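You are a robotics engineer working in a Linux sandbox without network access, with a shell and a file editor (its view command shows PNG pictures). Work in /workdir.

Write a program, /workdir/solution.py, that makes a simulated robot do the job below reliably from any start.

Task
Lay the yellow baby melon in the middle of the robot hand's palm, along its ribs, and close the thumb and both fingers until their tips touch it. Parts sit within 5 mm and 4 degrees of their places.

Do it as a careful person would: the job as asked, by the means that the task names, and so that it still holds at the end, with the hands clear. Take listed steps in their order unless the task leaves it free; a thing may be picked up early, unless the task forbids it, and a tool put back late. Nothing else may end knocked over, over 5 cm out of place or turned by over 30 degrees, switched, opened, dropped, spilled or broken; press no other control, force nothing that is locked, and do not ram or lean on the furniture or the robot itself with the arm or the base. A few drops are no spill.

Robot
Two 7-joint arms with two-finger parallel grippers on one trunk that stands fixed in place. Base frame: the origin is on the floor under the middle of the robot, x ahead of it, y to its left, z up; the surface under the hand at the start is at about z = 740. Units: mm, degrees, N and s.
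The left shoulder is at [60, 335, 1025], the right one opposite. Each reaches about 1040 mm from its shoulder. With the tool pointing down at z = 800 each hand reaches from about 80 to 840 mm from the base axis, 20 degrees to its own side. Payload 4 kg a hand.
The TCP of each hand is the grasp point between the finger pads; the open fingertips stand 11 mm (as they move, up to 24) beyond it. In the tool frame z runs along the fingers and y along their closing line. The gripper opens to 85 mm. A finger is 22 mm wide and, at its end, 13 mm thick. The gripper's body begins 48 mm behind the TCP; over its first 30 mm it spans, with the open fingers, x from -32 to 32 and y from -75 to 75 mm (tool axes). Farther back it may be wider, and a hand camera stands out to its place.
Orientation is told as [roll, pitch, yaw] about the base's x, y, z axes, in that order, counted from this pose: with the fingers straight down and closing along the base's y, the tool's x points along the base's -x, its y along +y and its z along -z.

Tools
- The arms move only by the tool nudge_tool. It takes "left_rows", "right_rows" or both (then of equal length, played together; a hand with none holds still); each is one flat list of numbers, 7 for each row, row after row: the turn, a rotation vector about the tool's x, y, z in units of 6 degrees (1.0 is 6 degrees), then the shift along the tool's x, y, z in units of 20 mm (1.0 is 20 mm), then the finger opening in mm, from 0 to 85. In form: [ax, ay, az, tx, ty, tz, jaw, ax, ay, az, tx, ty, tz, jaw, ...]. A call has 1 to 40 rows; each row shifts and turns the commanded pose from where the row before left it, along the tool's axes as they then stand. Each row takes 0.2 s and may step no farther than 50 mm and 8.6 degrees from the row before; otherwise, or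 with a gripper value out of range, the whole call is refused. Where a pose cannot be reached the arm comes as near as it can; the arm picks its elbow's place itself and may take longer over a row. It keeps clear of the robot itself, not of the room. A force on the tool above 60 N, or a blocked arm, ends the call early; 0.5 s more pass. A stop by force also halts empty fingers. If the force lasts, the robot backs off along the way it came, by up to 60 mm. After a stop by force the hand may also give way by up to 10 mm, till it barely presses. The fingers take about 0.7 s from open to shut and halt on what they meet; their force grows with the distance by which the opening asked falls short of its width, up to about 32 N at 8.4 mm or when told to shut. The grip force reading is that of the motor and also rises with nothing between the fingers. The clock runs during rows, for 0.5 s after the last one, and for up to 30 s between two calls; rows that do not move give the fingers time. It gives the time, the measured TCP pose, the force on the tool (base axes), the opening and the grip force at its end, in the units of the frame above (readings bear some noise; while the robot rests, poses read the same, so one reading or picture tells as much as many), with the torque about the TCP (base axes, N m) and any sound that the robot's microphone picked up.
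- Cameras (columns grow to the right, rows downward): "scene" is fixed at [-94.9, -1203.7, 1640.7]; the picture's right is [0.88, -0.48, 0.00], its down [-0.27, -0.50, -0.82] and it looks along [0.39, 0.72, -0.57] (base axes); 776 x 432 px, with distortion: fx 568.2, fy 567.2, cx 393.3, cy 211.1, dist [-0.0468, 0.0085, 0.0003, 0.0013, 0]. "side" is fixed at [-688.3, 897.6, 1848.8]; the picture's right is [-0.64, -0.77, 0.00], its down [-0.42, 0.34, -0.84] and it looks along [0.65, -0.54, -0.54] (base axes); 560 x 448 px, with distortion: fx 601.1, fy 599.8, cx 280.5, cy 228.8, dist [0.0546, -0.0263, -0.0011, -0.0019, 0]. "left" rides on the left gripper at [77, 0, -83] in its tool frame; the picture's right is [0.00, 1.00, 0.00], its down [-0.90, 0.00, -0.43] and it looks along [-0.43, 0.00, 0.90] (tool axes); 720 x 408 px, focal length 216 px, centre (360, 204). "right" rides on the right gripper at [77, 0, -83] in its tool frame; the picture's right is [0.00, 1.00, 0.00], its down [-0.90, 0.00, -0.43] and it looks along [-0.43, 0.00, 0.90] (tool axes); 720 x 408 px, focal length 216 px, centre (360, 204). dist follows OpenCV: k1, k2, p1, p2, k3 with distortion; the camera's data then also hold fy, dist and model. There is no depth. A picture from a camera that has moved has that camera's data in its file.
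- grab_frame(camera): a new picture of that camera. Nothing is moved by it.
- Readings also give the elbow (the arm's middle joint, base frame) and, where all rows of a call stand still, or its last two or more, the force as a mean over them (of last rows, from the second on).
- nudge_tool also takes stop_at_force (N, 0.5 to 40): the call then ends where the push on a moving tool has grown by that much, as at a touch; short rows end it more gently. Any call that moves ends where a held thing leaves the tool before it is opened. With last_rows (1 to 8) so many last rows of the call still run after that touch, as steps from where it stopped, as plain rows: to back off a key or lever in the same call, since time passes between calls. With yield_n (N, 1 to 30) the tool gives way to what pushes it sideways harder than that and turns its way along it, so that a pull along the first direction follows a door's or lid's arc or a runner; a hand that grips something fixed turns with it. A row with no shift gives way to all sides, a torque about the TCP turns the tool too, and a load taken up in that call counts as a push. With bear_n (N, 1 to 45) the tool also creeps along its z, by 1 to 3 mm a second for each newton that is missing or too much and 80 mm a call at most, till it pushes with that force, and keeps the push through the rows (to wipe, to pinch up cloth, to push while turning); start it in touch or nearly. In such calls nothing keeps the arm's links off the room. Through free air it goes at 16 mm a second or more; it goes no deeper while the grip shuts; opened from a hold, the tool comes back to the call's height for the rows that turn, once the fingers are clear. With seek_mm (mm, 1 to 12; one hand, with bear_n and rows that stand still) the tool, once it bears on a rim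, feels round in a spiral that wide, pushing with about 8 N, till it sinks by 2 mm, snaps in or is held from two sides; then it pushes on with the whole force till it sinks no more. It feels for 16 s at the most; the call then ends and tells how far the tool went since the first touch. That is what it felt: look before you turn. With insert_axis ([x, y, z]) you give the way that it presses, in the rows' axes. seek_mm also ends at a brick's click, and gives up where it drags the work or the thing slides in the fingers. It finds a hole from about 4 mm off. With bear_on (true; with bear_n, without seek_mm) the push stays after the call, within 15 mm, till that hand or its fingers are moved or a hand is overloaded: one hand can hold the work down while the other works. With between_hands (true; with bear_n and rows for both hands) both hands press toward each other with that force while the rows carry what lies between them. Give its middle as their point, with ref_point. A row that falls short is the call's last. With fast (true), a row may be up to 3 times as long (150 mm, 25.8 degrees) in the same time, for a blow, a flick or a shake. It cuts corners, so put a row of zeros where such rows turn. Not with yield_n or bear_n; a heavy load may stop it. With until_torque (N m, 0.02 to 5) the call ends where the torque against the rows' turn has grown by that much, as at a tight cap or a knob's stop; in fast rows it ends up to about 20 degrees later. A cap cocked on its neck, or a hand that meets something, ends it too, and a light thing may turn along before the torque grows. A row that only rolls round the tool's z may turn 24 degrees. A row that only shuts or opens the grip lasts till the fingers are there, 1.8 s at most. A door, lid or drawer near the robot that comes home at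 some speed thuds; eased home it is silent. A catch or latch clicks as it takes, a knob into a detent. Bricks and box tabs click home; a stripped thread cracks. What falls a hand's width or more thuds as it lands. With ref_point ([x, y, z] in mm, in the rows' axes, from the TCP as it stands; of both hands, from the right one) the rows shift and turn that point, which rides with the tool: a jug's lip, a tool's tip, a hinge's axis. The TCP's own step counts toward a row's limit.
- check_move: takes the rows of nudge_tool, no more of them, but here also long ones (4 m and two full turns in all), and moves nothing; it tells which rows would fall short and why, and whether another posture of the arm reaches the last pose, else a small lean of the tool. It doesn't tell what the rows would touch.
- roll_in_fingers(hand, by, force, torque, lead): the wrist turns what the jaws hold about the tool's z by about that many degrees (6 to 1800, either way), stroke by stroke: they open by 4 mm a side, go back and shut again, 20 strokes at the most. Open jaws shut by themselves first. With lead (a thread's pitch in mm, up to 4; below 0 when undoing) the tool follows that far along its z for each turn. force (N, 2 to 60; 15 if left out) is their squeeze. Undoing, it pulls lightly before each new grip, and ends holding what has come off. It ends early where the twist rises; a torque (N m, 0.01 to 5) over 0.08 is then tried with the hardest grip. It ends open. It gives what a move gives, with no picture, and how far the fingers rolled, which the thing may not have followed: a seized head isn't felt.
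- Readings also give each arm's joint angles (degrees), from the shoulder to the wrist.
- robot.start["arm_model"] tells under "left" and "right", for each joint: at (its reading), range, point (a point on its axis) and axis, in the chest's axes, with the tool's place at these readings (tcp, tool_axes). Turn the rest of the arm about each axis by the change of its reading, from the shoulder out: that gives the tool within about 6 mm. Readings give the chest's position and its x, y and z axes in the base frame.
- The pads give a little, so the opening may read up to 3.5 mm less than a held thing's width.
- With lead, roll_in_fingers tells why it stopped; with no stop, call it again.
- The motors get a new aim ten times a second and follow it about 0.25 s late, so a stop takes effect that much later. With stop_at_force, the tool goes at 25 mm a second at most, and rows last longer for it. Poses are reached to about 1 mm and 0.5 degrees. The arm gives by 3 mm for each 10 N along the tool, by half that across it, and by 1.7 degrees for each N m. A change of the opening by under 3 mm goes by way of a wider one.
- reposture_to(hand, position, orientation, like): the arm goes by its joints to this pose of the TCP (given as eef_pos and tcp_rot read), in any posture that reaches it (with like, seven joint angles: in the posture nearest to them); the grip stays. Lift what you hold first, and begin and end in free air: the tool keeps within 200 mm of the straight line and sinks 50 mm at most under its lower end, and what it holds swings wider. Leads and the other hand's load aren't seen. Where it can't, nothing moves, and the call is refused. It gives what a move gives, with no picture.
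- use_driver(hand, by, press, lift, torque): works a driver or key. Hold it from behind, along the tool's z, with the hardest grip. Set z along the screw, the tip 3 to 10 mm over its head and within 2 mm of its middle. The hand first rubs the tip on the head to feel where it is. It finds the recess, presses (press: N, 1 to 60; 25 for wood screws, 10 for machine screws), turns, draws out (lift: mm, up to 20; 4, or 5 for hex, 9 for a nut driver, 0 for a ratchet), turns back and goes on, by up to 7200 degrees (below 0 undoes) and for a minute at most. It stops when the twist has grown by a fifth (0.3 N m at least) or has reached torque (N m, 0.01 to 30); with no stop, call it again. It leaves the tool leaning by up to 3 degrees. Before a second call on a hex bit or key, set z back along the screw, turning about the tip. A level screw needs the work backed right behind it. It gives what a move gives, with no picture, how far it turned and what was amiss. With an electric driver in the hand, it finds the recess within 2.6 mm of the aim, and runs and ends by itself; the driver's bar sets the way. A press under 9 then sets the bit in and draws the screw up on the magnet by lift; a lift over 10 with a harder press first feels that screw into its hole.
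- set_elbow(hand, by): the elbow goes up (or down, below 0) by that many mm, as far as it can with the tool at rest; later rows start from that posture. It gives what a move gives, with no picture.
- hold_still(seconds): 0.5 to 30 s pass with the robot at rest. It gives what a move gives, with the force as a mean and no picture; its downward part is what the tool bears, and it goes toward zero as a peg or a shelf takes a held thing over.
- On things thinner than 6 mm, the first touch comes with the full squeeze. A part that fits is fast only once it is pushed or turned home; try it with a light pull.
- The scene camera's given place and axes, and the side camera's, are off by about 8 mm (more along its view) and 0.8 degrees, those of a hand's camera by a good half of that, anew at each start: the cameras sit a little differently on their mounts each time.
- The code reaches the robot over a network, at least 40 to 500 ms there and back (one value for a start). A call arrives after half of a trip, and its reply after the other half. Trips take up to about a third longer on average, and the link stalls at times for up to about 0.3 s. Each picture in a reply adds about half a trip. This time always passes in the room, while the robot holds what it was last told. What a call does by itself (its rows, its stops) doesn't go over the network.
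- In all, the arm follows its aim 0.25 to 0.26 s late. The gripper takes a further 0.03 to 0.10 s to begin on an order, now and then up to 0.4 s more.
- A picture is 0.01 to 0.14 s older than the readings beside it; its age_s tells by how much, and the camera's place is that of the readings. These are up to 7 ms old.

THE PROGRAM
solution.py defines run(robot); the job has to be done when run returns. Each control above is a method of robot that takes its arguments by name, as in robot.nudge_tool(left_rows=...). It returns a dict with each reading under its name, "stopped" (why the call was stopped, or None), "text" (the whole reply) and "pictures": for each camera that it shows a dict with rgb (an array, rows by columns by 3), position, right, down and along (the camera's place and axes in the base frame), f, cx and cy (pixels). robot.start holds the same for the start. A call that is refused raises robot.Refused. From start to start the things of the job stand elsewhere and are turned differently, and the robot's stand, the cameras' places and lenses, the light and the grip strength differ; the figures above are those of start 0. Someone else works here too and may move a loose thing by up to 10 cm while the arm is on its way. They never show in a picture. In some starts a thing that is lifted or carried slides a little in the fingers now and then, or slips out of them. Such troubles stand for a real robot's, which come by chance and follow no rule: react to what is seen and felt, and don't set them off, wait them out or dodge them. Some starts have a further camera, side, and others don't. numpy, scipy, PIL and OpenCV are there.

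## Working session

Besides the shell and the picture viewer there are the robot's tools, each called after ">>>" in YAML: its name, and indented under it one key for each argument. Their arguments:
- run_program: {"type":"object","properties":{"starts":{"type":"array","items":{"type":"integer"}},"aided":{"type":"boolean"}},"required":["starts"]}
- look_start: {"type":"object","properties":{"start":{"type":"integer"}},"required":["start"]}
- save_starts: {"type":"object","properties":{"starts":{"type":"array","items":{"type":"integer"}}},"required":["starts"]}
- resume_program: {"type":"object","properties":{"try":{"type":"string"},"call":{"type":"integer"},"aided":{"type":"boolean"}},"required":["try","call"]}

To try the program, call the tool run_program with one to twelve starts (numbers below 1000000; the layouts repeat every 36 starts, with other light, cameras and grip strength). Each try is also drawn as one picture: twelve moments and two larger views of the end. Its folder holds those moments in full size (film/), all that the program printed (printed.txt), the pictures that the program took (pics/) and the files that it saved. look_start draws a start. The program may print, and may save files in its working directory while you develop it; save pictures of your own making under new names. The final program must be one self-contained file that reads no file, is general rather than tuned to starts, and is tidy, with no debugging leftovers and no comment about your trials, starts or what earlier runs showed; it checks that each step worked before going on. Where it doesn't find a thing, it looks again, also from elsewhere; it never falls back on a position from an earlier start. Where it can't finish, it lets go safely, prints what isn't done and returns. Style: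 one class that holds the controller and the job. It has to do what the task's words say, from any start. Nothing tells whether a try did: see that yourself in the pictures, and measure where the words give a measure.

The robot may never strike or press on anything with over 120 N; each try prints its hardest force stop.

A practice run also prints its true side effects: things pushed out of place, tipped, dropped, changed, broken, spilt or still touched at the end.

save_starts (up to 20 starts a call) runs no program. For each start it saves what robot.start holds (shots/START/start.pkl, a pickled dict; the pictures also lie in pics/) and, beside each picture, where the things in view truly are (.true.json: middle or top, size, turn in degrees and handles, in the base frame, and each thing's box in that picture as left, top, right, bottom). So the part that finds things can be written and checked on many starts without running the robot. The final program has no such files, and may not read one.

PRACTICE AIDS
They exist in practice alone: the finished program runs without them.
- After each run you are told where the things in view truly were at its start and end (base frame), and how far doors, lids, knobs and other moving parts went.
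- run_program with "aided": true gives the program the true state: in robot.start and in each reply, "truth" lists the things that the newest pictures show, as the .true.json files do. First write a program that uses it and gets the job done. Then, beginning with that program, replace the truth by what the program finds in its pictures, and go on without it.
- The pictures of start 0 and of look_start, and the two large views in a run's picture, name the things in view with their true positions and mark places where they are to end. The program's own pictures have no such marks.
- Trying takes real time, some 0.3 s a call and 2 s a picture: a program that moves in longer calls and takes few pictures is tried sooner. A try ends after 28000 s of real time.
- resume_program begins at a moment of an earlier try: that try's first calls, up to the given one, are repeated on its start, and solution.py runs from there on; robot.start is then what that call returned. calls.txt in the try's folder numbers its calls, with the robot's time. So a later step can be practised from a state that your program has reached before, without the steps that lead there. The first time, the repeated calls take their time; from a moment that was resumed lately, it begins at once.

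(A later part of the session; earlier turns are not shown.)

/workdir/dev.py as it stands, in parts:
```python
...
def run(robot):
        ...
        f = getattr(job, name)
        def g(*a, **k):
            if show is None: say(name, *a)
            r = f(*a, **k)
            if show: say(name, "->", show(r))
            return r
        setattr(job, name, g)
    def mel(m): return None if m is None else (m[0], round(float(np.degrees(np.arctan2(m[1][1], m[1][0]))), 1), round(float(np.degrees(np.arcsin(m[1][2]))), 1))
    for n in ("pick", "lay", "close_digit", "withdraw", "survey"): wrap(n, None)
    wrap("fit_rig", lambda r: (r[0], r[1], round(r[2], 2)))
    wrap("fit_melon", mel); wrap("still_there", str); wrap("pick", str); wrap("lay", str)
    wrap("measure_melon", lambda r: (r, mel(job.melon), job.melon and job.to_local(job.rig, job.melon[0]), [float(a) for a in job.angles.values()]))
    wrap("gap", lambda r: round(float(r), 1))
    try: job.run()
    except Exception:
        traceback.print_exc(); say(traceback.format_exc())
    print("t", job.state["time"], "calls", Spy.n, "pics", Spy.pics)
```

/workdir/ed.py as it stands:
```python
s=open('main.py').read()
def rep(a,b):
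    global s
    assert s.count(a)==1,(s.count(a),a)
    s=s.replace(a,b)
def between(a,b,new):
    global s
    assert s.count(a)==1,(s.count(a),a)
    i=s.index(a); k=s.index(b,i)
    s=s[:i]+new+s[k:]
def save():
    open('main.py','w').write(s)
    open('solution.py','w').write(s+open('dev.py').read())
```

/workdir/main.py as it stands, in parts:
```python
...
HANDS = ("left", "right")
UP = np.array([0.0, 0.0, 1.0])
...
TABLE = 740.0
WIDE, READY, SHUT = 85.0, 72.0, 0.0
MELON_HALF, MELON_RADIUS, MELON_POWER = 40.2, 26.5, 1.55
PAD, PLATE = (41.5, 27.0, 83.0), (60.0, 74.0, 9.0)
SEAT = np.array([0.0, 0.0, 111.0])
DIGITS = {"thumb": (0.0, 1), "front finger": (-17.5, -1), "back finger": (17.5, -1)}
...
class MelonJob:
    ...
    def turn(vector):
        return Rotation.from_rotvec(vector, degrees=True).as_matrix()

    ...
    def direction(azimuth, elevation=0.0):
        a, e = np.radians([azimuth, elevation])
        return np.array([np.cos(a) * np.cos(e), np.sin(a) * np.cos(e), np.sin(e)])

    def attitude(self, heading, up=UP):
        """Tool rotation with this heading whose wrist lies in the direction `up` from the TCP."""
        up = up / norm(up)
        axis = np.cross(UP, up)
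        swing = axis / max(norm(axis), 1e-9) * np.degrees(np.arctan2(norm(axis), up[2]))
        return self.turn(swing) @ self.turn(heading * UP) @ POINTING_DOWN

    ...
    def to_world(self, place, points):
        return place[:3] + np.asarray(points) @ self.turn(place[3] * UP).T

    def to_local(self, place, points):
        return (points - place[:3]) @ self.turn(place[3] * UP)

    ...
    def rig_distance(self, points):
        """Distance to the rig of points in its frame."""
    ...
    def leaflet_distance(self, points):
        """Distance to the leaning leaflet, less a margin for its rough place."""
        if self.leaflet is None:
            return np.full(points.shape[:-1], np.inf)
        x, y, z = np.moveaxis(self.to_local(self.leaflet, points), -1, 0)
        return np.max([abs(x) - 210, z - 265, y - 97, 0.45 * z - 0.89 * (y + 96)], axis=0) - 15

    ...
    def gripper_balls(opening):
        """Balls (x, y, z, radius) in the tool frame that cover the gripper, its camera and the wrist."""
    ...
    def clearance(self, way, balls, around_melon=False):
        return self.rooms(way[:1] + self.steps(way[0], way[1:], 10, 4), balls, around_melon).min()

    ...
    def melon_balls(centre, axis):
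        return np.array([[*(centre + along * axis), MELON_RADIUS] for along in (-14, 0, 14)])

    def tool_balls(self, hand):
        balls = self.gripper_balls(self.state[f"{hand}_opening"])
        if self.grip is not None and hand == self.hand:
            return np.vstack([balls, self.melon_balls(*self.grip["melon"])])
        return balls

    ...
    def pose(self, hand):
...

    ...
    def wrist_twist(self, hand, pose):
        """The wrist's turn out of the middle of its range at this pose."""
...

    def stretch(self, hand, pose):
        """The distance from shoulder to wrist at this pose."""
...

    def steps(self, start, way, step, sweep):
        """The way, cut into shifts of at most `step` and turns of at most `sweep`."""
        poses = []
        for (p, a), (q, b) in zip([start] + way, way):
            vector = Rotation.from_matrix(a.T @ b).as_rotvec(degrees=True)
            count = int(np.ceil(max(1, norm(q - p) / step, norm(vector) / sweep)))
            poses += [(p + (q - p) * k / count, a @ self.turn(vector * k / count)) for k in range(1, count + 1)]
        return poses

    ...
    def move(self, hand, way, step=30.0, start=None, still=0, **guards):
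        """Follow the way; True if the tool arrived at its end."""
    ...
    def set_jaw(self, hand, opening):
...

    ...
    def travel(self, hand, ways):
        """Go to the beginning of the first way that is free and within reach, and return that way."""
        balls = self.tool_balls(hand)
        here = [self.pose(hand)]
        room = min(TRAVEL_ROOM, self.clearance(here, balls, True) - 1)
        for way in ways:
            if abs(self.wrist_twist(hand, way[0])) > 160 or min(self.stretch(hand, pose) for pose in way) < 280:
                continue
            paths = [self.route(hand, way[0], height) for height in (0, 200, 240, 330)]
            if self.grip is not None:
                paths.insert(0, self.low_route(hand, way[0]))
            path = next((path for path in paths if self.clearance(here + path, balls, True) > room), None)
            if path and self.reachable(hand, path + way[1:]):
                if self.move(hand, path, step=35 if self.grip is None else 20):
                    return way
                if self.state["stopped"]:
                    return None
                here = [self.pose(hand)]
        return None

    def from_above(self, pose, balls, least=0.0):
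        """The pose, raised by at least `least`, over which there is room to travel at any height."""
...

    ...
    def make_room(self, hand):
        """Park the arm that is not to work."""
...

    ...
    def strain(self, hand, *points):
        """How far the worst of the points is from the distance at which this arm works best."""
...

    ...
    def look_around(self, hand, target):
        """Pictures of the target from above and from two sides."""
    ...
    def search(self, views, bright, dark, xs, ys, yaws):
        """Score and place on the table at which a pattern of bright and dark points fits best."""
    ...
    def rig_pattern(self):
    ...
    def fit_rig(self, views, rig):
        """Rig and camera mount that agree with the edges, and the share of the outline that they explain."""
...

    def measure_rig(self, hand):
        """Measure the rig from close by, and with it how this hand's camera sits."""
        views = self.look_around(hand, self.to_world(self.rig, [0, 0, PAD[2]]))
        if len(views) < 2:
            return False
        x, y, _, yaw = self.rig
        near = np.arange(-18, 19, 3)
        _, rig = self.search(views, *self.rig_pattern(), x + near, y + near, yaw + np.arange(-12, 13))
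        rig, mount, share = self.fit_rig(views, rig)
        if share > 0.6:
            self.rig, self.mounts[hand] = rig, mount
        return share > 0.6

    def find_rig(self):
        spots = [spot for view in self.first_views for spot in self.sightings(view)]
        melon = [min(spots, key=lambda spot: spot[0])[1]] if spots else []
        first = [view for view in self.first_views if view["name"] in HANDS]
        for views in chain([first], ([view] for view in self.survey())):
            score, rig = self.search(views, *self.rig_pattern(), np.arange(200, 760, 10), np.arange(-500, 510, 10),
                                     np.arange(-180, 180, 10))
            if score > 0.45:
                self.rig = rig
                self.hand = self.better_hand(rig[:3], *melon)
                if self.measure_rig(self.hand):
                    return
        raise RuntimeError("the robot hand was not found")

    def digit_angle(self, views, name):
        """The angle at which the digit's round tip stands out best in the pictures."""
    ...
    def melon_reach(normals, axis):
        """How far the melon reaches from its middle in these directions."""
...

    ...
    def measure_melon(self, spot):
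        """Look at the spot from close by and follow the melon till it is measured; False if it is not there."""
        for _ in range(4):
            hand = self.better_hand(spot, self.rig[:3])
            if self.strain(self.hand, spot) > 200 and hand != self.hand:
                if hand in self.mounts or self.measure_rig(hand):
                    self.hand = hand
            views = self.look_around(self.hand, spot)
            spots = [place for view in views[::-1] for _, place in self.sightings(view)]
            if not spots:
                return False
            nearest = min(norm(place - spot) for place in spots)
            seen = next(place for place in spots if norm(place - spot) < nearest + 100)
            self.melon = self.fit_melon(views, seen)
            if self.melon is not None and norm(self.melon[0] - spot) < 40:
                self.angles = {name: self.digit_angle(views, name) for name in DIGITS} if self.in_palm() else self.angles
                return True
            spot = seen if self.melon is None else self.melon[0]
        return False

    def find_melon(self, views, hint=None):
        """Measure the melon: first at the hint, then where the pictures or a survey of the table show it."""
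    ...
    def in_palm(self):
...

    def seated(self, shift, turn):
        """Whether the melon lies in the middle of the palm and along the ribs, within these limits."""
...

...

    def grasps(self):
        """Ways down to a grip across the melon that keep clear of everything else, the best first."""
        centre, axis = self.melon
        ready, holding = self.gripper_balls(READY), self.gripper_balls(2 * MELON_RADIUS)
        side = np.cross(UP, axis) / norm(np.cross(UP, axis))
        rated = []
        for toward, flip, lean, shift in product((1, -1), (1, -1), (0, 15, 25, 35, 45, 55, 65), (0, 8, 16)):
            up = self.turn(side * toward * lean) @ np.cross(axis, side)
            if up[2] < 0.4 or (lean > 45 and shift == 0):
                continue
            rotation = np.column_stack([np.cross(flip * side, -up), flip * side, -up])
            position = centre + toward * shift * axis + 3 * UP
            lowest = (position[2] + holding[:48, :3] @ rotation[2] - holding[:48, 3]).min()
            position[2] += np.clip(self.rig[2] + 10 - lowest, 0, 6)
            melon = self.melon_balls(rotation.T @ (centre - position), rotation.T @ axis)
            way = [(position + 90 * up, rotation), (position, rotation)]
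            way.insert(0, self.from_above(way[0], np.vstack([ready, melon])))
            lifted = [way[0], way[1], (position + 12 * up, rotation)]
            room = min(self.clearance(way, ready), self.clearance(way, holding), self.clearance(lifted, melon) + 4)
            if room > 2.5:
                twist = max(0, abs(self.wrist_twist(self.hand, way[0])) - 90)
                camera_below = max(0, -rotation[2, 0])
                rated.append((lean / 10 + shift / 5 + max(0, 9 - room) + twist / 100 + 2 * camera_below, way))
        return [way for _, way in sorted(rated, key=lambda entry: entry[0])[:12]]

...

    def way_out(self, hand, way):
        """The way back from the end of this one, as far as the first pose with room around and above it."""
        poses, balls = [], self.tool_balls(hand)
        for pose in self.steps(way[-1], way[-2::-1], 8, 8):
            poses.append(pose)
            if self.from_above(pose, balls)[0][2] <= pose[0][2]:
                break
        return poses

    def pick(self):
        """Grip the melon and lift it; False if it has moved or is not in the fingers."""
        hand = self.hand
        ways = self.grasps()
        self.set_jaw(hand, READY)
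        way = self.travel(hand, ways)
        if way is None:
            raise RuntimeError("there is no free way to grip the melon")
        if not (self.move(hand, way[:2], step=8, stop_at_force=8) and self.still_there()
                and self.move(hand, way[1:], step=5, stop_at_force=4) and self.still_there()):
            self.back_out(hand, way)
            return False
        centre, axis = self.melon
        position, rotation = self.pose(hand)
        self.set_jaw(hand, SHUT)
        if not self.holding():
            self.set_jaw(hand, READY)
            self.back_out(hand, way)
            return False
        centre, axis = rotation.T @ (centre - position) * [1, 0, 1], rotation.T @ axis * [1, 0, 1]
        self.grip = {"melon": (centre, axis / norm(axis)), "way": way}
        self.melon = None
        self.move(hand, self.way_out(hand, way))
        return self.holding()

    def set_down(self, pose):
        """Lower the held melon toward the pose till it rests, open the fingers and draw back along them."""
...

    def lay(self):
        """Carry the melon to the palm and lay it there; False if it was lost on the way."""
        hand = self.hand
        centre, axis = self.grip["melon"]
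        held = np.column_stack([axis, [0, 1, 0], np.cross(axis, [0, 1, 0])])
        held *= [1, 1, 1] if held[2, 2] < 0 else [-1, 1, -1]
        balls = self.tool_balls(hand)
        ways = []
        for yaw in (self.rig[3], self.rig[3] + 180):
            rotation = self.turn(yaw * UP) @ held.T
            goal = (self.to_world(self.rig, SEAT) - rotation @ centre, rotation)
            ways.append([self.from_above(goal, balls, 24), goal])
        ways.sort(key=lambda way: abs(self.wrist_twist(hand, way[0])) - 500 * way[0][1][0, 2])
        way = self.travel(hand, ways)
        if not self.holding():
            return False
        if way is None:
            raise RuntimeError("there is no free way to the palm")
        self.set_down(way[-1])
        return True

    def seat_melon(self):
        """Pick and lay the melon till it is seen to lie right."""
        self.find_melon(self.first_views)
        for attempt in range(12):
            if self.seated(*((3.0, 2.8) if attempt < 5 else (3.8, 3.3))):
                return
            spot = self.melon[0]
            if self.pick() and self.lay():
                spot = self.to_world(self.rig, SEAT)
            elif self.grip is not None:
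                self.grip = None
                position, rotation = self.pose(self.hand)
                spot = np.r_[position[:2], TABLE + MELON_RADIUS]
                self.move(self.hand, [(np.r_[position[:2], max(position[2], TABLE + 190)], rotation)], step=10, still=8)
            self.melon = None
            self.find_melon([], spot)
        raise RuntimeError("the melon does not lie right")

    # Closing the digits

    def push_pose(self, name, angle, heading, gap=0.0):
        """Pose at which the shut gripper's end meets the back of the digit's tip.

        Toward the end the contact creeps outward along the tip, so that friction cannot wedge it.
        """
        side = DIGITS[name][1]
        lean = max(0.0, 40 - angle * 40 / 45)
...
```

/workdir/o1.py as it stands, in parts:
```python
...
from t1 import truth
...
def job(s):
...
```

```bash
cd /workdir; cp main.py main_v2.py; python - <<'E'
from ed import *
rep('''    def steps(self, start, way, step, sweep):''','''    def comfortable(self, hand, way):
        """Whether the way keeps wrist and elbow away from the ends of their ranges."""
        return abs(self.wrist_twist(hand, way[0])) <= 160 and all(280 < self.stretch(hand, pose) < 730 for pose in way)

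    def steps(self, start, way, step, sweep):''')
rep('''            if abs(self.wrist_twist(hand, way[0])) > 160 or min(self.stretch(hand, pose) for pose in way) < 280:
''','''            if not self.comfortable(hand, way):
''')
rep('''                if self.measure_rig(self.hand):
                    return
''','''                if self.measure_rig(self.hand, (0, 180)):
                    return
''')
between('''    def measure_rig(self, hand):''','''    def find_rig(self):''','''    def measure_rig(self, hand, flips=(0,)):
        """Measure the rig from close by, and with it how this hand's camera sits."""
        views = self.look_around(hand, self.to_world(self.rig, [0, 0, PAD[2]]))
        if len(views) < 2:
            return False
        x, y, _, yaw = self.rig
        near = np.arange(-18, 19, 3)
        yaws = [yaw + flip + step for flip in flips for step in range(-12, 13)]
        rig, mount, share = self.fit_rig(views, self.search(views, *self.rig_pattern(), x + near, y + near, yaws)[1])
        if share > 0.6:
            self.rig, self.mounts[hand] = rig, mount
        return share > 0.6

    def calibrated(self, hand):
        return hand in self.mounts or self.measure_rig(hand)

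''')
rep('''            if self.strain(self.hand, spot) > 200 and hand != self.hand:
                if hand in self.mounts or self.measure_rig(hand):
                    self.hand = hand
''','''            if self.strain(self.hand, spot) > 200 and self.calibrated(hand):
                self.hand = hand
''')
rep('''                self.angles = {name: self.digit_angle(views, name) for name in DIGITS} if self.in_palm() else self.angles
''','''                if self.in_palm():
                    self.angles = {name: self.digit_angle(views, name) for name in DIGITS}
''')
between('''    def grasps(self):''','''    def way_out(self, hand, way):''','''    def palm_poses(self, centre, axis):
        """The two poses that put a melon, held like this in the tool frame, in its place."""
        held = np.column_stack([axis, [0, 1, 0], np.cross(axis, [0, 1, 0])])
        held *= [1, 1, 1] if held[2, 2] < 0 else [-1, 1, -1]
        rotations = [self.turn((self.rig[3] + flip) * UP) @ held.T for flip in (0, 180)]
        return [(self.to_world(self.rig, SEAT) - rotation @ centre, rotation) for rotation in rotations]

    def table_poses(self):
        """The nearest poses that put the held melon on the table with room all round it."""
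        position, rotation = self.pose(self.hand)
        spots = np.array(list(product(range(320, 620, 30), range(-400, 420, 30), [TABLE + MELON_RADIUS])))
        spots = spots[(self.rig_distance(self.to_local(self.rig, spots)) > 100) & (self.leaflet_distance(spots) > 130)]
        spots = spots[np.argsort(norm(spots - position, axis=1))]
        return [(spot - rotation @ self.grip["melon"][0], rotation) for spot in spots[:40:3]]

    def grasps(self):
        """Ways down to a grip across the melon that keep clear of everything else, as (cost, hand, way)."""
        centre, axis = self.melon
        ready, holding = self.gripper_balls(READY), self.gripper_balls(2 * MELON_RADIUS)
        side = np.cross(UP, axis) / norm(np.cross(UP, axis))
        options = []
        for toward, flip, lean, shift in product((1, -1), (1, -1), (0, 15, 25, 35, 45, 55, 65), (0, 8, 16)):
            up = self.turn(side * toward * lean) @ np.cross(axis, side)
            if up[2] < 0.4 or (lean > 45 and shift == 0):
                continue
            rotation = np.column_stack([np.cross(flip * side, -up), flip * side, -up])
            position = centre + toward * shift * axis + 3 * UP
            lowest = (position[2] + holding[:48, :3] @ rotation[2] - holding[:48, 3]).min()
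            position[2] += np.clip(self.rig[2] + 10 - lowest, 0, 6)
            held = rotation.T @ (centre - position), rotation.T @ axis
            melon = self.melon_balls(*held)
            way = [(position + 90 * up, rotation), (position, rotation)]
            way.insert(0, self.from_above(way[0], np.vstack([ready, melon])))
            lifted = [way[0], way[1], (position + 12 * up, rotation)]
            room = min(self.clearance(way, ready), self.clearance(way, holding), self.clearance(lifted, melon) + 4)
            cost = lean / 10 + shift / 5 + max(0, 9 - room) + 2 * max(0, -rotation[2, 0])
            for hand in HANDS if room > 2.5 else ():
                twist = max(0, abs(self.wrist_twist(hand, way[0])) - 90)
                regrip = not any(self.comfortable(hand, [pose]) for pose in self.palm_poses(*held))
                options.append((cost + twist / 100 + 4 * regrip, hand, way))
        return options

    def shoves(self):
        """Ways for the shut gripper to push the melon away from the rig, as (cost, hand, way)."""
        centre, axis = self.melon
        balls = self.gripper_balls(SHUT)
        options = []
        for azimuth in range(0, 360, 15):
            push = self.direction(azimuth)
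            track = self.melon_balls(centre, axis)[:, :3] + np.arange(0, 71, 10)[:, None, None] * push
            room = self.rig_distance(self.to_local(self.rig, track)).min(1)
            if room.min() < min(room[0], MELON_RADIUS) - 1 or track[-1, 1, 0] < min(centre[0], 280):
                continue
            behind = centre - (self.melon_reach(push, axis) + 24) * push
            for swing, lean, heading in product(range(-90, 91, 45), (10, 35, 60), range(0, 360, 90)):
                up = self.direction(azimuth + 180 + swing, 90 - lean)
                way = [(behind + offset, self.attitude(azimuth + heading, up))
                       for offset in (84 * up, 14 * up, 14 * up + 80 * push)]
                if self.clearance(way, balls) > 4 and self.clearance(way[:2], balls, True) > 0:
                    way.insert(0, self.from_above(way[0], balls))
                    options += [(lean / 10 - room[-1] / 10, hand, way) for hand in HANDS]
        return options

    def approach(self, options, opening):
        """Bring a hand to the beginning of the cheapest way within its reach, and return that way."""
        options = [(cost + 2 * (hand != self.hand), hand, way) for cost, hand, way in options
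                   if self.comfortable(hand, way)]
        options.sort(key=lambda option: option[0])
        for hand in dict.fromkeys(hand for _, hand, _ in options):
            if self.calibrated(hand):
                self.make_room(hand)
                self.set_jaw(hand, opening)
                way = self.travel(hand, [way for _, owner, way in options if owner == hand][:16])
                if way is not None:
                    self.hand = hand
                    return way
        return None

    def holding(self):
        return 42 < self.state[f"{self.hand}_opening"] < 62

    def back_out(self, hand, way):
        """Return to the beginning of a way that the tool is somewhere along."""
        poses = way[:1] + self.steps(way[0], way[1:], 10, 8)
        here = np.argmin([norm(position - self.pose(hand)[0]) for position, _ in poses])
        return self.move(hand, poses[max(here - 1, 0)::-1])

''')
between('''    def pick(self):''','''        if not (self.move(hand, way[:2]''','''    def shove(self):
        """Push the melon out of a place where it cannot be gripped; return where it should be now."""
        way = self.approach(self.shoves(), SHUT)
        if way is None:
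            raise RuntimeError("there is no free way to the melon")
        spot = self.melon[0]
        if self.move(self.hand, way[:3], step=5, stop_at_force=4):
            self.move(self.hand, way[3:], step=4, stop_at_force=6)
            spot = spot + self.pose(self.hand)[0] - way[2][0]
        self.back_out(self.hand, way)
        return spot

    def pick(self, way):
        """Go down the way, grip the melon and lift it; False if it has moved or is not in the fingers."""
        hand = self.hand
''')
between('''    def lay(self):''','''    # Closing the digits''','''    def lay(self):
        """Lay the melon in the palm or, where this grip cannot, in the open for a better one; return its place."""
        hand, balls = self.hand, self.tool_balls(self.hand)
        centre, axis = self.grip["melon"]
        goals = sorted(self.palm_poses(centre, axis),
                       key=lambda pose: abs(self.wrist_twist(hand, pose)) - 500 * pose[1][0, 2])
        way = self.travel(hand, ([self.from_above(goal, balls, 24), goal] for goal in goals + self.table_poses()))
        if not self.holding():
            return None
        if way is None:
            raise RuntimeError("there is no free way to the palm")
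        self.set_down(way[-1])
        return way[-1][0] + way[-1][1] @ centre

    def after_slip(self):
        """Raise the empty hand while the melon comes to rest; return where to look for it first."""
        self.grip = None
        position, rotation = self.pose(self.hand)
        self.move(self.hand, [(np.r_[position[:2], max(position[2], TABLE + 190)], rotation)], step=10, still=8)
        return np.r_[position[:2], TABLE + MELON_RADIUS]

    def seat_melon(self):
        """Pick and lay the melon till it is seen to lie right."""
        self.find_melon(self.first_views)
        for attempt in range(14):
            if self.seated(*((3.0, 2.8) if attempt < 6 else (3.8, 3.3))):
                return
            spot = self.melon[0]
            way = self.approach(self.grasps(), READY)
            if way is None:
                spot = self.shove()
            elif self.pick(way):
                spot = self.lay()
            if self.grip is not None:
                spot = self.after_slip()
            self.melon = None
            self.find_melon([], spot)
        raise RuntimeError("the melon does not lie right")

''')
save()
E
sed -i 's/for n in ("pick", "lay", "close_digit", "withdraw", "survey"): wrap(n, None)/for n in ("shove", "lay", "close_digit", "withdraw"): wrap(n, None)/' dev.py; python -c "
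from ed import *; save()"
cat > o9.py <<'E'
from o1 import *
j=job(0); j.leaflet=None; j.hand='left'
def desc(o):
    c,h,w=o; up=-w[-1][1][:,2]
    return (round(float(c),1),h,round(np.degrees(np.arccos(min(1,up[2])))),round(np.degrees(np.arctan2(up[1],up[0]))),round(j.heading(w[-1][1])))
if __name__=='__main__':
  for rig in ([370,-220],[420,-100],[370,-20],[470,-220]):
    j.rig=np.array([*rig,740,0.])
    for x,y,yaw in ((11,144,0),(-38,138,-2),(0,102,0),(0,-102,0),(88,0,90),(-88,0,90),(-95,30,100),(88,-60,60),(45,105,150),(-45,-105,30),(20,105,0)):
        j.melon=(j.to_world(j.rig,[x,y,26.5]),j.direction(yaw)); t=time.time()
        G=sorted([o for o in j.grasps() if j.comfortable(o[1],o[2])],key=lambda o:o[0]); t1=time.time()
        S=sorted([o for o in j.shoves() if j.comfortable(o[1],o[2])],key=lambda o:o[0])
        print(rig,(x,y,yaw),len(G),G and desc(G[0]),'|',len(S),S and (desc(S[0]),(S[0][2][3][0]-S[0][2][2][0]).round()),round(t1-t,1),round(time.time()-t1,1),flush=True)
E
OMP_NUM_THREADS=1 python o9.py
```

```text
[370, -220] (11, 144, 0) 38 (5.6, 'left', 35, 0, 0) | 161 ((-8.5, 'left', 35, 15, -165), array([-21.,  77.,   0.])) 2.4 10.0
[370, -220] (-38, 138, -2) 44 (1.5, 'left', 15, 178, 178) | 114 ((-10.4, 'left', 10, 165, 165), array([21., 77.,  0.])) 2.3 6.7
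[370, -220] (0, 102, 0) 0 [] | 10 ((-1.6, 'right', 60, 135, 135), array([57., 57.,  0.])) 2.2 5.2
[370, -220] (0, -102, 0) 0 [] | 6 ((-1.0, 'right', 60, -45, -45), array([-57., -57.,   0.])) 2.5 5.5
[370, -220] (88, 0, 90) 0 [] | 72 ((-5.5, 'left', 10, 30, 30), array([ 40., -69.,   0.])) 2.2 6.6
[370, -220] (-88, 0, 90) 0 [] | 26 ((-2.3, 'left', 10, 180, 180), array([ 0., 80.,  0.])) 2.1 1.4
[370, -220] (-95, 30, 100) 9 (10.9, 'left', 15, 100, 100) | 33 ((-2.9, 'left', 10, 180, 180), array([ 0., 80.,  0.])) 2.3 1.6
[370, -220] (88, -60, 60) 0 [] | 79 ((-6.0, 'right', 10, 15, -165), array([ 21., -77.,   0.])) 2.4 7.6
[370, -220] (45, 105, 150) 0 [] | 67 ((-7.8, 'left', 10, 15, 15), array([-21.,  77.,   0.])) 2.2 7.6
[370, -220] (-45, -105, 30) 0 [] | 9 ((-4.0, 'left', 35, 165, 30), array([ 40., -69.,   0.])) 2.6 4.5
[370, -220] (20, 105, 0) 0 [] | 29 ((-4.5, 'left', 35, 30, -150), array([-40.,  69.,   0.])) 2.5 4.9
[420, -100] (11, 144, 0) 40 (5.2, 'left', 45, 0, 0) | 111 ((-8.5, 'left', 35, 15, -165), array([-21.,  77.,   0.])) 2.0 7.8
[420, -100] (-38, 138, -2) 58 (1.5, 'left', 15, 178, 178) | 150 ((-10.4, 'left', 10, 165, 165), array([21., 77.,  0.])) 1.5 6.0
[420, -100] (0, 102, 0) 0 [] | 8 ((-1.6, 'right', 60, 135, 135), array([57., 57.,  0.])) 1.7 4.9
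[420, -100] (0, -102, 0) 0 [] | 5 ((-1.0, 'right', 60, -45, -45), array([-57., -57.,   0.])) 1.6 3.3
[420, -100] (88, 0, 90) 0 [] | 73 ((-5.5, 'left', 10, 30, 30), array([ 40., -69.,   0.])) 1.4 4.0
[420, -100] (-88, 0, 90) 0 [] | 100 ((-5.5, 'right', 10, 105, -30), array([-40., -69.,   0.])) 1.4 3.0
[420, -100] (-95, 30, 100) 11 (10.9, 'left', 15, 100, 100) | 100 ((-6.0, 'right', 10, 105, -30), array([-40., -69.,   0.])) 1.5 2.4
[420, -100] (88, -60, 60) 0 [] | 89 ((-6.0, 'left', 10, 15, 15), array([ 21., -77.,   0.])) 1.4 4.3
[420, -100] (45, 105, 150) 0 [] | 37 ((-7.8, 'left', 10, 15, 15), array([-21.,  77.,   0.])) 1.4 4.1
[420, -100] (-45, -105, 30) 11 (7.7, 'left', 35, -150, -150) | 22 ((-4.5, 'left', 35, -165, 15), array([ 21., -77.,   0.])) 1.4 3.4
[420, -100] (20, 105, 0) 0 [] | 20 ((-4.5, 'left', 35, 30, -150), array([-40.,  69.,   0.])) 1.4 3.3
[370, -20] (11, 144, 0) 31 (5.6, 'right', 35, 0, 0) | 92 ((-8.5, 'left', 35, 15, -165), array([-21.,  77.,   0.])) 1.4 6.0
[370, -20] (-38, 138, -2) 36 (1.5, 'left', 15, 178, 178) | 95 ((-10.4, 'left', 10, 165, 165), array([21., 77.,  0.])) 1.5 4.3
[370, -20] (0, 102, 0) 0 [] | 6 ((-1.6, 'right', 60, 135, 135), array([57., 57.,  0.])) 1.5 3.3
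[370, -20] (0, -102, 0) 0 [] | 5 ((-1.0, 'right', 60, -45, -45), array([-57., -57.,   0.])) 1.5 3.2
[370, -20] (88, 0, 90) 0 [] | 94 ((-5.5, 'left', 10, 30, 30), array([ 40., -69.,   0.])) 1.4 3.9
[370, -20] (-88, 0, 90) 0 [] | 43 ((-2.3, 'left', 10, 180, 180), array([ 0., 80.,  0.])) 1.4 0.8
[370, -20] (-95, 30, 100) 7 (10.9, 'left', 15, 100, 100) | 52 ((-2.9, 'left', 10, 180, 180), array([ 0., 80.,  0.])) 1.4 0.9
[370, -20] (88, -60, 60) 0 [] | 108 ((-6.0, 'left', 10, 15, 15), array([ 21., -77.,   0.])) 1.4 4.7
[370, -20] (45, 105, 150) 0 [] | 48 ((-7.8, 'left', 10, 15, 15), array([-21.,  77.,   0.])) 1.8 6.5
[370, -20] (-45, -105, 30) 13 (7.7, 'left', 35, -150, -150) | 23 ((-4.5, 'left', 35, -165, 15), array([ 21., -77.,   0.])) 2.1 3.9
[370, -20] (20, 105, 0) 0 [] | 19 ((-4.5, 'left', 35, 30, -150), array([-40.,  69.,   0.])) 2.1 5.4
[470, -220] (11, 144, 0) 22 (6.2, 'right', 35, 0, 180) | 135 ((-8.5, 'right', 35, 15, -165), array([-21.,  77.,   0.])) 2.2 9.4
[470, -220] (-38, 138, -2) 48 (1.5, 'left', 15, 178, 178) | 174 ((-10.4, 'left', 10, 165, 165), array([21., 77.,  0.])) 2.2 9.1
[470, -220] (0, 102, 0) 0 [] | 10 ((-1.6, 'left', 60, 135, 135), array([57., 57.,  0.])) 2.3 5.3
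[470, -220] (0, -102, 0) 0 [] | 7 ((-1.0, 'right', 60, -45, -45), array([-57., -57.,   0.])) 2.3 5.2
[470, -220] (88, 0, 90) 0 [] | 46 ((-5.5, 'right', 10, 30, -150), array([ 40., -69.,   0.])) 2.1 6.3
[470, -220] (-88, 0, 90) 0 [] | 81 ((-5.5, 'left', 10, 105, -30), array([-40., -69.,   0.])) 2.1 6.3
[470, -220] (-95, 30, 100) 14 (10.9, 'left', 15, 100, 100) | 103 ((-6.0, 'left', 35, 120, -150), array([-69., -40.,   0.])) 2.1 6.4
[470, -220] (88, -60, 60) 0 [] | 51 ((-6.0, 'right', 10, 15, -165), array([ 21., -77.,   0.])) 2.0 5.9
[470, -220] (45, 105, 150) 0 [] | 40 ((-5.3, 'right', 35, 15, -165), array([-21.,  77.,   0.])) 2.0 5.9
[470, -220] (-45, -105, 30) 0 [] | 12 ((-4.0, 'left', 35, 165, 30), array([ 40., -69.,   0.])) 1.9 4.6
[470, -220] (20, 105, 0) 0 [] | 21 ((-4.5, 'right', 35, 30, -150), array([-40.,  69.,   0.])) 1.9 4.5
```

>>> run_program:
  starts: [39,49,54,56,58,59,61,62,64,65,68,69]
  aided: true

```text
start 39: the program ran to its end; ended at 288 s after 144 calls; force stops 0; side effects: none; picture: runs/014_start39/film.png
truly, at the start (base frame, mm): baby melon middle [439.0, 185.0, 767.0], turned 69.0 degrees; robot back finger middle [387.0, -200.0, 826.0], turned to -0.0 degrees (shut 0.0, open 96.0); robot thumb middle [370.0, -40.0, 826.0], turned to -0.0 degrees (shut 0.0, open 96.0); robot front finger middle [352.0, -200.0, 826.0], turned to -0.0 degrees (shut 0.0, open 96.0); leaflet middle [650.0, -273.0, 873.0], turned -70.0 degrees; melon rest middle [340.0, 130.0, 744.0], turned -90.0 degrees
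truly, at the end (base frame, mm): baby melon middle [370.0, -120.0, 850.0], turned 180.0 degrees; robot front finger middle [352.0, -161.0, 851.0], turned to 81.0 degrees (shut 0.0, open 96.0); robot back finger middle [387.0, -161.0, 851.0], turned to 81.1 degrees (shut 0.0, open 96.0)
truly, parts that move: robot back finger turns from 0 (shut) to 96 (open) degrees: -0 at the start, -0 to 81.2 on the way, 81.1 at the end; robot thumb turns from 0 (shut) to 96 (open) degrees: -0 at the start, -0 to 81.6 on the way, 80.4 at the end; robot front finger turns from 0 (shut) to 96 (open) degrees: -0 at the start, -0 to 81 on the way, 81 at the end
The melon lies in the palm, and the thumb and both fingers touch it.
t 288.0 calls 144 pics 22

start 49: the program ran to its end; ended at 221 s after 112 calls; force stops 0; side effects: none; picture: runs/014_start49/film.png
truly, at the start (base frame, mm): baby melon middle [381.0, -76.0, 767.0], turned -179.0 degrees; robot thumb middle [370.0, -140.0, 826.0], turned to -0.0 degrees (shut 0.0, open 96.0); melon rest middle [340.0, 30.0, 744.0], turned -90.0 degrees; leaflet middle [636.0, -401.0, 873.0], turned -94.0 degrees; robot back finger middle [388.0, -300.0, 826.0], turned to -0.0 degrees (shut 0.0, open 96.0); robot front finger middle [353.0, -300.0, 826.0], turned to -0.0 degrees (shut 0.0, open 96.0)
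truly, at the end (base frame, mm): baby melon middle [371.0, -220.0, 851.0], turned -179.0 degrees; robot front finger middle [353.0, -261.0, 851.0], turned to 80.9 degrees (shut 0.0, open 96.0); robot back finger middle [388.0, -261.0, 851.0], turned to 81.0 degrees (shut 0.0, open 96.0); robot thumb middle [370.0, -179.0, 851.0], turned to 80.5 degrees (shut 0.0, open 96.0); leaflet middle [636.0, -401.0, 873.0], turned -94.0 degrees
truly, parts that move: robot thumb turns from 0 (shut) to 96 (open) degrees: -0 at the start, -0 to 81 on the way, 80.5 at the end; robot back finger turns from 0 (shut) to 96 (open) degrees: -0 at the start, -0 to 81 on the way, 81 at the end; robot front finger turns from 0 (shut) to 96 (open) degrees: -0 at the start, -0 to 80.9 on the way, 80.9 at the end
The melon lies in the palm, and the thumb and both fingers touch it.
t 221.0 calls 112 pics 14

start 54: the program ran to its end; ended at 231 s after 111 calls; force stops 0; side effects: none; picture: runs/014_start54/film.png
truly, at the start (base frame, mm): baby melon middle [336.0, 135.0, 767.0], turned -95.0 degrees; robot back finger middle [437.0, -100.0, 826.0], turned to -0.0 degrees (shut 0.0, open 96.0); robot front finger middle [402.0, -100.0, 826.0], turned to -0.0 degrees (shut 0.0, open 96.0); robot thumb middle [420.0, 60.0, 826.0], turned to -0.0 degrees (shut 0.0, open 96.0); melon rest middle [390.0, 230.0, 744.0], turned -90.0 degrees; leaflet middle [749.0, -284.0, 873.0], turned -108.0 degrees
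truly, at the end (base frame, mm): baby melon middle [420.0, -19.0, 851.0], turned 180.0 degrees; melon rest middle [390.0, 230.0, 744.0], turned -90.0 degrees
truly, parts that move: robot back finger turns from 0 (shut) to 96 (open) degrees: -0 at the start, -0 to 81.5 on the way, 81.4 at the end; robot front finger turns from 0 (shut) to 96 (open) degrees: -0 at the start, -0 to 81.4 on the way, 81.4 at the end; robot thumb turns from 0 (shut) to 96 (open) degrees: -0 at the start, -0 to 80.8 on the way, 80 at the end
The melon lies in the palm, and the thumb and both fingers touch it.
t 230.7 calls 111 pics 14

start 56: the program ran to its end; ended at 226 s after 112 calls; force stops 0; side effects: none; picture: runs/014_start56/film.png
truly, at the start (base frame, mm): baby melon middle [553.0, 270.0, 767.0], turned 1.0 degrees; robot thumb middle [470.0, 10.0, 826.0], turned to -0.0 degrees (shut 0.0, open 96.0); robot front finger middle [453.0, -150.0, 826.0], turned to -0.0 degrees (shut 0.0, open 96.0); robot back finger middle [488.0, -150.0, 826.0], turned to -0.0 degrees (shut 0.0, open 96.0); melon rest middle [440.0, 180.0, 744.0], turned -90.0 degrees
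truly, at the end (base frame, mm): baby melon middle [469.0, -69.0, 851.0], turned 0.0 degrees
truly, parts that move: robot thumb turns from 0 (shut) to 96 (open) degrees: -0 at the start, -0 to 80.4 on the way, 79.9 at the end; robot front finger turns from 0 (shut) to 96 (open) degrees: -0 at the start, -0 to 81.2 on the way, 81.2 at the end; robot back finger turns from 0 (shut) to 96 (open) degrees: -0 at the start, -0 to 82.1 on the way, 82 at the end
The melon lies in the palm, and the thumb and both fingers touch it.
t 225.4 calls 112 pics 14

start 58: the program ran to its end; ended at 238 s after 112 calls; force stops 0; side effects: none; picture: runs/014_start58/film.png
truly, at the start (base frame, mm): baby melon middle [480.0, 174.0, 767.0], turned 52.0 degrees; robot back finger middle [437.0, -250.0, 826.0], turned to -0.0 degrees (shut 0.0, open 96.0); robot front finger middle [402.0, -250.0, 826.0], turned to -0.0 degrees (shut 0.0, open 96.0); robot thumb middle [420.0, -90.0, 826.0], turned to -0.0 degrees (shut 0.0, open 96.0); melon rest middle [390.0, 80.0, 744.0], turned -90.0 degrees; leaflet middle [639.0, -422.0, 873.0], turned -69.0 degrees
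truly, at the end (base frame, mm): baby melon middle [418.0, -170.0, 851.0], turned 0.0 degrees; robot front finger middle [402.0, -211.0, 851.0], turned to 80.4 degrees (shut 0.0, open 96.0); robot back finger middle [437.0, -211.0, 851.0], turned to 81.4 degrees (shut 0.0, open 96.0); leaflet middle [639.0, -422.0, 873.0], turned -69.0 degrees; robot thumb middle [420.0, -129.0, 851.0], turned to 80.7 degrees (shut 0.0, open 96.0)
truly, parts that move: robot back finger turns from 0 (shut) to 96 (open) degrees: -0 at the start, -0 to 81.4 on the way, 81.4 at the end; robot front finger turns from 0 (shut) to 96 (open) degrees: -0 at the start, -0 to 80.4 on the way, 80.4 at the end; robot thumb turns from 0 (shut) to 96 (open) degrees: -0 at the start, -0 to 81.1 on the way, 80.7 at the end
The melon lies in the palm, and the thumb and both fingers touch it.
t 237.7 calls 112 pics 14

start 59: the program ran to its end; ended at 233 s after 114 calls; force stops 0; side effects: none; picture: runs/014_start59/film.png
truly, at the start (base frame, mm): baby melon middle [408.0, 260.0, 767.0], turned 140.0 degrees; robot back finger middle [437.0, -200.0, 826.0], turned to -0.0 degrees (shut 0.0, open 96.0); robot front finger middle [402.0, -200.0, 826.0], turned to -0.0 degrees (shut 0.0, open 96.0); robot thumb middle [420.0, -40.0, 826.0], turned to -0.0 degrees (shut 0.0, open 96.0); melon rest middle [390.0, 130.0, 744.0], turned -90.0 degrees; leaflet middle [689.0, -456.0, 873.0], turned -87.0 degrees
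truly, at the end (base frame, mm): baby melon middle [421.0, -120.0, 851.0], turned -180.0 degrees; robot front finger middle [402.0, -161.0, 851.0], turned to 80.8 degrees (shut 0.0, open 96.0); robot back finger middle [437.0, -161.0, 851.0], turned to 80.7 degrees (shut 0.0, open 96.0); leaflet middle [689.0, -456.0, 873.0], turned -87.0 degrees
truly, parts that move: robot back finger turns from 0 (shut) to 96 (open) degrees: -0 at the start, -0 to 80.7 on the way, 80.7 at the end; robot front finger turns from 0 (shut) to 96 (open) degrees: -0 at the start, -0 to 80.8 on the way, 80.8 at the end; robot thumb turns from 0 (shut) to 96 (open) degrees: -0 at the start, -0 to 81.1 on the way, 80.7 at the end
The melon lies in the palm, and the thumb and both fingers touch it.
t 233.3 calls 114 pics 14

start 61: the program ran to its end; ended at 216 s after 111 calls; force stops 0; side effects: none; picture: runs/014_start61/film.png
truly, at the start (base frame, mm): baby melon middle [335.0, 67.0, 767.0], turned -68.0 degrees; robot front finger middle [403.0, -200.0, 826.0], turned to -0.0 degrees (shut 0.0, open 96.0); robot back finger middle [438.0, -200.0, 826.0], turned to -0.0 degrees (shut 0.0, open 96.0); robot thumb middle [420.0, -40.0, 826.0], turned to -0.0 degrees (shut 0.0, open 96.0); melon rest middle [390.0, 130.0, 744.0], turned -90.0 degrees; leaflet middle [715.0, -301.0, 873.0], turned -93.0 degrees
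truly, at the end (base frame, mm): baby melon middle [422.0, -120.0, 851.0], turned -179.0 degrees; robot front finger middle [403.0, -161.0, 851.0], turned to 80.8 degrees (shut 0.0, open 96.0); robot back finger middle [438.0, -161.0, 851.0], turned to 80.4 degrees (shut 0.0, open 96.0)
truly, parts that move: robot front finger turns from 0 (shut) to 96 (open) degrees: -0 at the start, -0 to 80.8 on the way, 80.8 at the end; robot back finger turns from 0 (shut) to 96 (open) degrees: -0 at the start, -0 to 80.4 on the way, 80.4 at the end; robot thumb turns from 0 (shut) to 96 (open) degrees: -0 at the start, -0 to 81.5 on the way, 81 at the end
The melon lies in the palm, and the thumb and both fingers touch it.
t 216.1 calls 111 pics 14

start 62: the program ran to its end; ended at 228 s after 114 calls; force stops 0; side effects: none; picture: runs/014_start62/film.png
truly, at the start (base frame, mm): baby melon middle [330.0, 124.0, 767.0], turned -14.0 degrees; robot back finger middle [437.0, -250.0, 826.0], turned to -0.0 degrees (shut 0.0, open 96.0); robot front finger middle [402.0, -250.0, 826.0], turned to -0.0 degrees (shut 0.0, open 96.0); robot thumb middle [420.0, -90.0, 826.0], turned to -0.0 degrees (shut 0.0, open 96.0); leaflet middle [725.0, -326.0, 873.0], turned -84.0 degrees; melon rest middle [390.0, 80.0, 744.0], turned -90.0 degrees
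truly, at the end (base frame, mm): baby melon middle [420.0, -170.0, 851.0], turned 1.0 degrees; robot front finger middle [402.0, -212.0, 851.0], turned to 80.3 degrees (shut 0.0, open 96.0); robot back finger middle [437.0, -211.0, 851.0], turned to 80.9 degrees (shut 0.0, open 96.0); robot thumb middle [420.0, -129.0, 851.0], turned to 81.0 degrees (shut 0.0, open 96.0)
truly, parts that move: robot back finger turns from 0 (shut) to 96 (open) degrees: -0 at the start, -0 to 80.9 on the way, 80.9 at the end; robot front finger turns from 0 (shut) to 96 (open) degrees: -0 at the start, -0 to 80.3 on the way, 80.3 at the end; robot thumb turns from 0 (shut) to 96 (open) degrees: -0 at the start, -0 to 81.7 on the way, 81 at the end
The melon lies in the palm, and the thumb and both fingers touch it.
t 228.2 calls 114 pics 14

start 64: the program ran to its end; ended at 224 s after 111 calls; force stops 0; side effects: none; picture: runs/014_start64/film.png
truly, at the start (base frame, mm): baby melon middle [300.0, 162.0, 767.0], turned -97.0 degrees; robot back finger middle [437.0, -250.0, 826.0], turned to -0.0 degrees (shut 0.0, open 96.0); robot front finger middle [402.0, -250.0, 826.0], turned to -0.0 degrees (shut 0.0, open 96.0); robot thumb middle [420.0, -90.0, 826.0], turned to -0.0 degrees (shut 0.0, open 96.0); leaflet middle [623.0, -364.0, 873.0], turned -79.0 degrees; melon rest middle [390.0, 80.0, 744.0], turned -90.0 degrees
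truly, at the end (base frame, mm): baby melon middle [419.0, -169.0, 851.0], turned -180.0 degrees; robot front finger middle [402.0, -211.0, 851.0], turned to 81.2 degrees (shut 0.0, open 96.0); robot back finger middle [437.0, -211.0, 851.0], turned to 81.7 degrees (shut 0.0, open 96.0); leaflet middle [623.0, -364.0, 873.0], turned -79.0 degrees; robot thumb middle [420.0, -128.0, 851.0], turned to 79.9 degrees (shut 0.0, open 96.0)
truly, parts that move: robot back finger turns from 0 (shut) to 96 (open) degrees: -0 at the start, -0 to 81.7 on the way, 81.7 at the end; robot front finger turns from 0 (shut) to 96 (open) degrees: -0 at the start, -0 to 81.2 on the way, 81.2 at the end; robot thumb turns from 0 (shut) to 96 (open) degrees: -0 at the start, -0 to 80.5 on the way, 79.9 at the end
The melon lies in the palm, and the thumb and both fingers touch it.
t 224.0 calls 111 pics 14

start 65: the program ran to its end; ended at 261 s after 118 calls; force stops 0; side effects: none; picture: runs/014_start65/film.png
truly, at the start (base frame, mm): baby melon middle [566.0, 19.0, 767.0], turned -27.0 degrees; robot front finger middle [452.0, -250.0, 826.0], turned to -0.0 degrees (shut 0.0, open 96.0); robot back finger middle [487.0, -250.0, 826.0], turned to -0.0 degrees (shut 0.0, open 96.0); robot thumb middle [470.0, -90.0, 826.0], turned to -0.0 degrees (shut 0.0, open 96.0); melon rest middle [440.0, 80.0, 744.0], turned -90.0 degrees; leaflet middle [724.0, -320.0, 873.0], turned -110.0 degrees
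truly, at the end (base frame, mm): baby melon middle [469.0, -170.0, 851.0], turned 0.0 degrees; robot front finger middle [452.0, -211.0, 851.0], turned to 80.5 degrees (shut 0.0, open 96.0); robot back finger middle [487.0, -211.0, 851.0], turned to 81.2 degrees (shut 0.0, open 96.0); robot thumb middle [470.0, -129.0, 851.0], turned to 80.7 degrees (shut 0.0, open 96.0)
truly, parts that move: robot front finger turns from 0 (shut) to 96 (open) degrees: -0 at the start, -0 to 80.5 on the way, 80.5 at the end; robot back finger turns from 0 (shut) to 96 (open) degrees: -0 at the start, -0 to 81.2 on the way, 81.2 at the end; robot thumb turns from 0 (shut) to 96 (open) degrees: -0 at the start, -0 to 81.5 on the way, 80.7 at the end
The melon lies in the palm, and the thumb and both fingers touch it.
t 260.9 calls 118 pics 14

start 68: the program ran to its end; ended at 279 s after 133 calls; force stops 0; side effects: none; picture: runs/014_start68/film.png
truly, at the start (base frame, mm): baby melon middle [427.0, 160.0, 766.0], turned 148.0 degrees; robot back finger middle [437.0, -150.0, 826.0], turned to -0.0 degrees (shut 0.0, open 96.0); robot front finger middle [402.0, -150.0, 826.0], turned to -0.0 degrees (shut 0.0, open 96.0); robot thumb middle [420.0, 10.0, 826.0], turned to -0.0 degrees (shut 0.0, open 96.0); leaflet middle [626.0, -223.0, 873.0], turned -96.0 degrees; melon rest middle [325.0, 82.0, 744.0], turned -88.0 degrees
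truly, at the end (base frame, mm): baby melon middle [421.0, -71.0, 850.0], turned -180.0 degrees; robot front finger middle [402.0, -112.0, 851.0], turned to 80.3 degrees (shut 0.0, open 96.0)
truly, parts that move: robot back finger turns from 0 (shut) to 96 (open) degrees: -0 at the start, -0 to 80.1 on the way, 80.1 at the end; robot front finger turns from 0 (shut) to 96 (open) degrees: -0 at the start, -0 to 80.3 on the way, 80.3 at the end; robot thumb turns from 0 (shut) to 96 (open) degrees: -0 at the start, -0 to 81.8 on the way, 81.4 at the end
The melon lies in the palm, and the thumb and both fingers touch it.
t 279.2 calls 133 pics 19

start 69: the program ran to its end; ended at 244 s after 112 calls; force stops 0; side effects: none; picture: runs/014_start69/film.png
truly, at the start (base frame, mm): baby melon middle [501.0, 95.0, 767.0], turned -56.0 degrees; robot back finger middle [387.0, -250.0, 826.0], turned to -0.0 degrees (shut 0.0, open 96.0); robot front finger middle [352.0, -250.0, 826.0], turned to -0.0 degrees (shut 0.0, open 96.0); robot thumb middle [370.0, -90.0, 826.0], turned to -0.0 degrees (shut 0.0, open 96.0); melon rest middle [340.0, 80.0, 744.0], turned -90.0 degrees; leaflet middle [620.0, -469.0, 873.0], turned -103.0 degrees
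truly, at the end (base frame, mm): baby melon middle [369.0, -170.0, 851.0], turned 0.0 degrees; robot front finger middle [352.0, -211.0, 851.0], turned to 80.4 degrees (shut 0.0, open 96.0); robot back finger middle [387.0, -211.0, 851.0], turned to 81.2 degrees (shut 0.0, open 96.0); leaflet middle [620.0, -469.0, 873.0], turned -103.0 degrees; robot thumb middle [370.0, -129.0, 851.0], turned to 80.8 degrees (shut 0.0, open 96.0)
truly, parts that move: robot back finger turns from 0 (shut) to 96 (open) degrees: -0 at the start, -0 to 81.2 on the way, 81.2 at the end; robot front finger turns from 0 (shut) to 96 (open) degrees: -0 at the start, -0 to 80.5 on the way, 80.4 at the end; robot thumb turns from 0 (shut) to 96 (open) degrees: -0 at the start, -0 to 81.7 on the way, 80.8 at the end
The melon lies in the palm, and the thumb and both fingers touch it.
t 243.9 calls 112 pics 14
```

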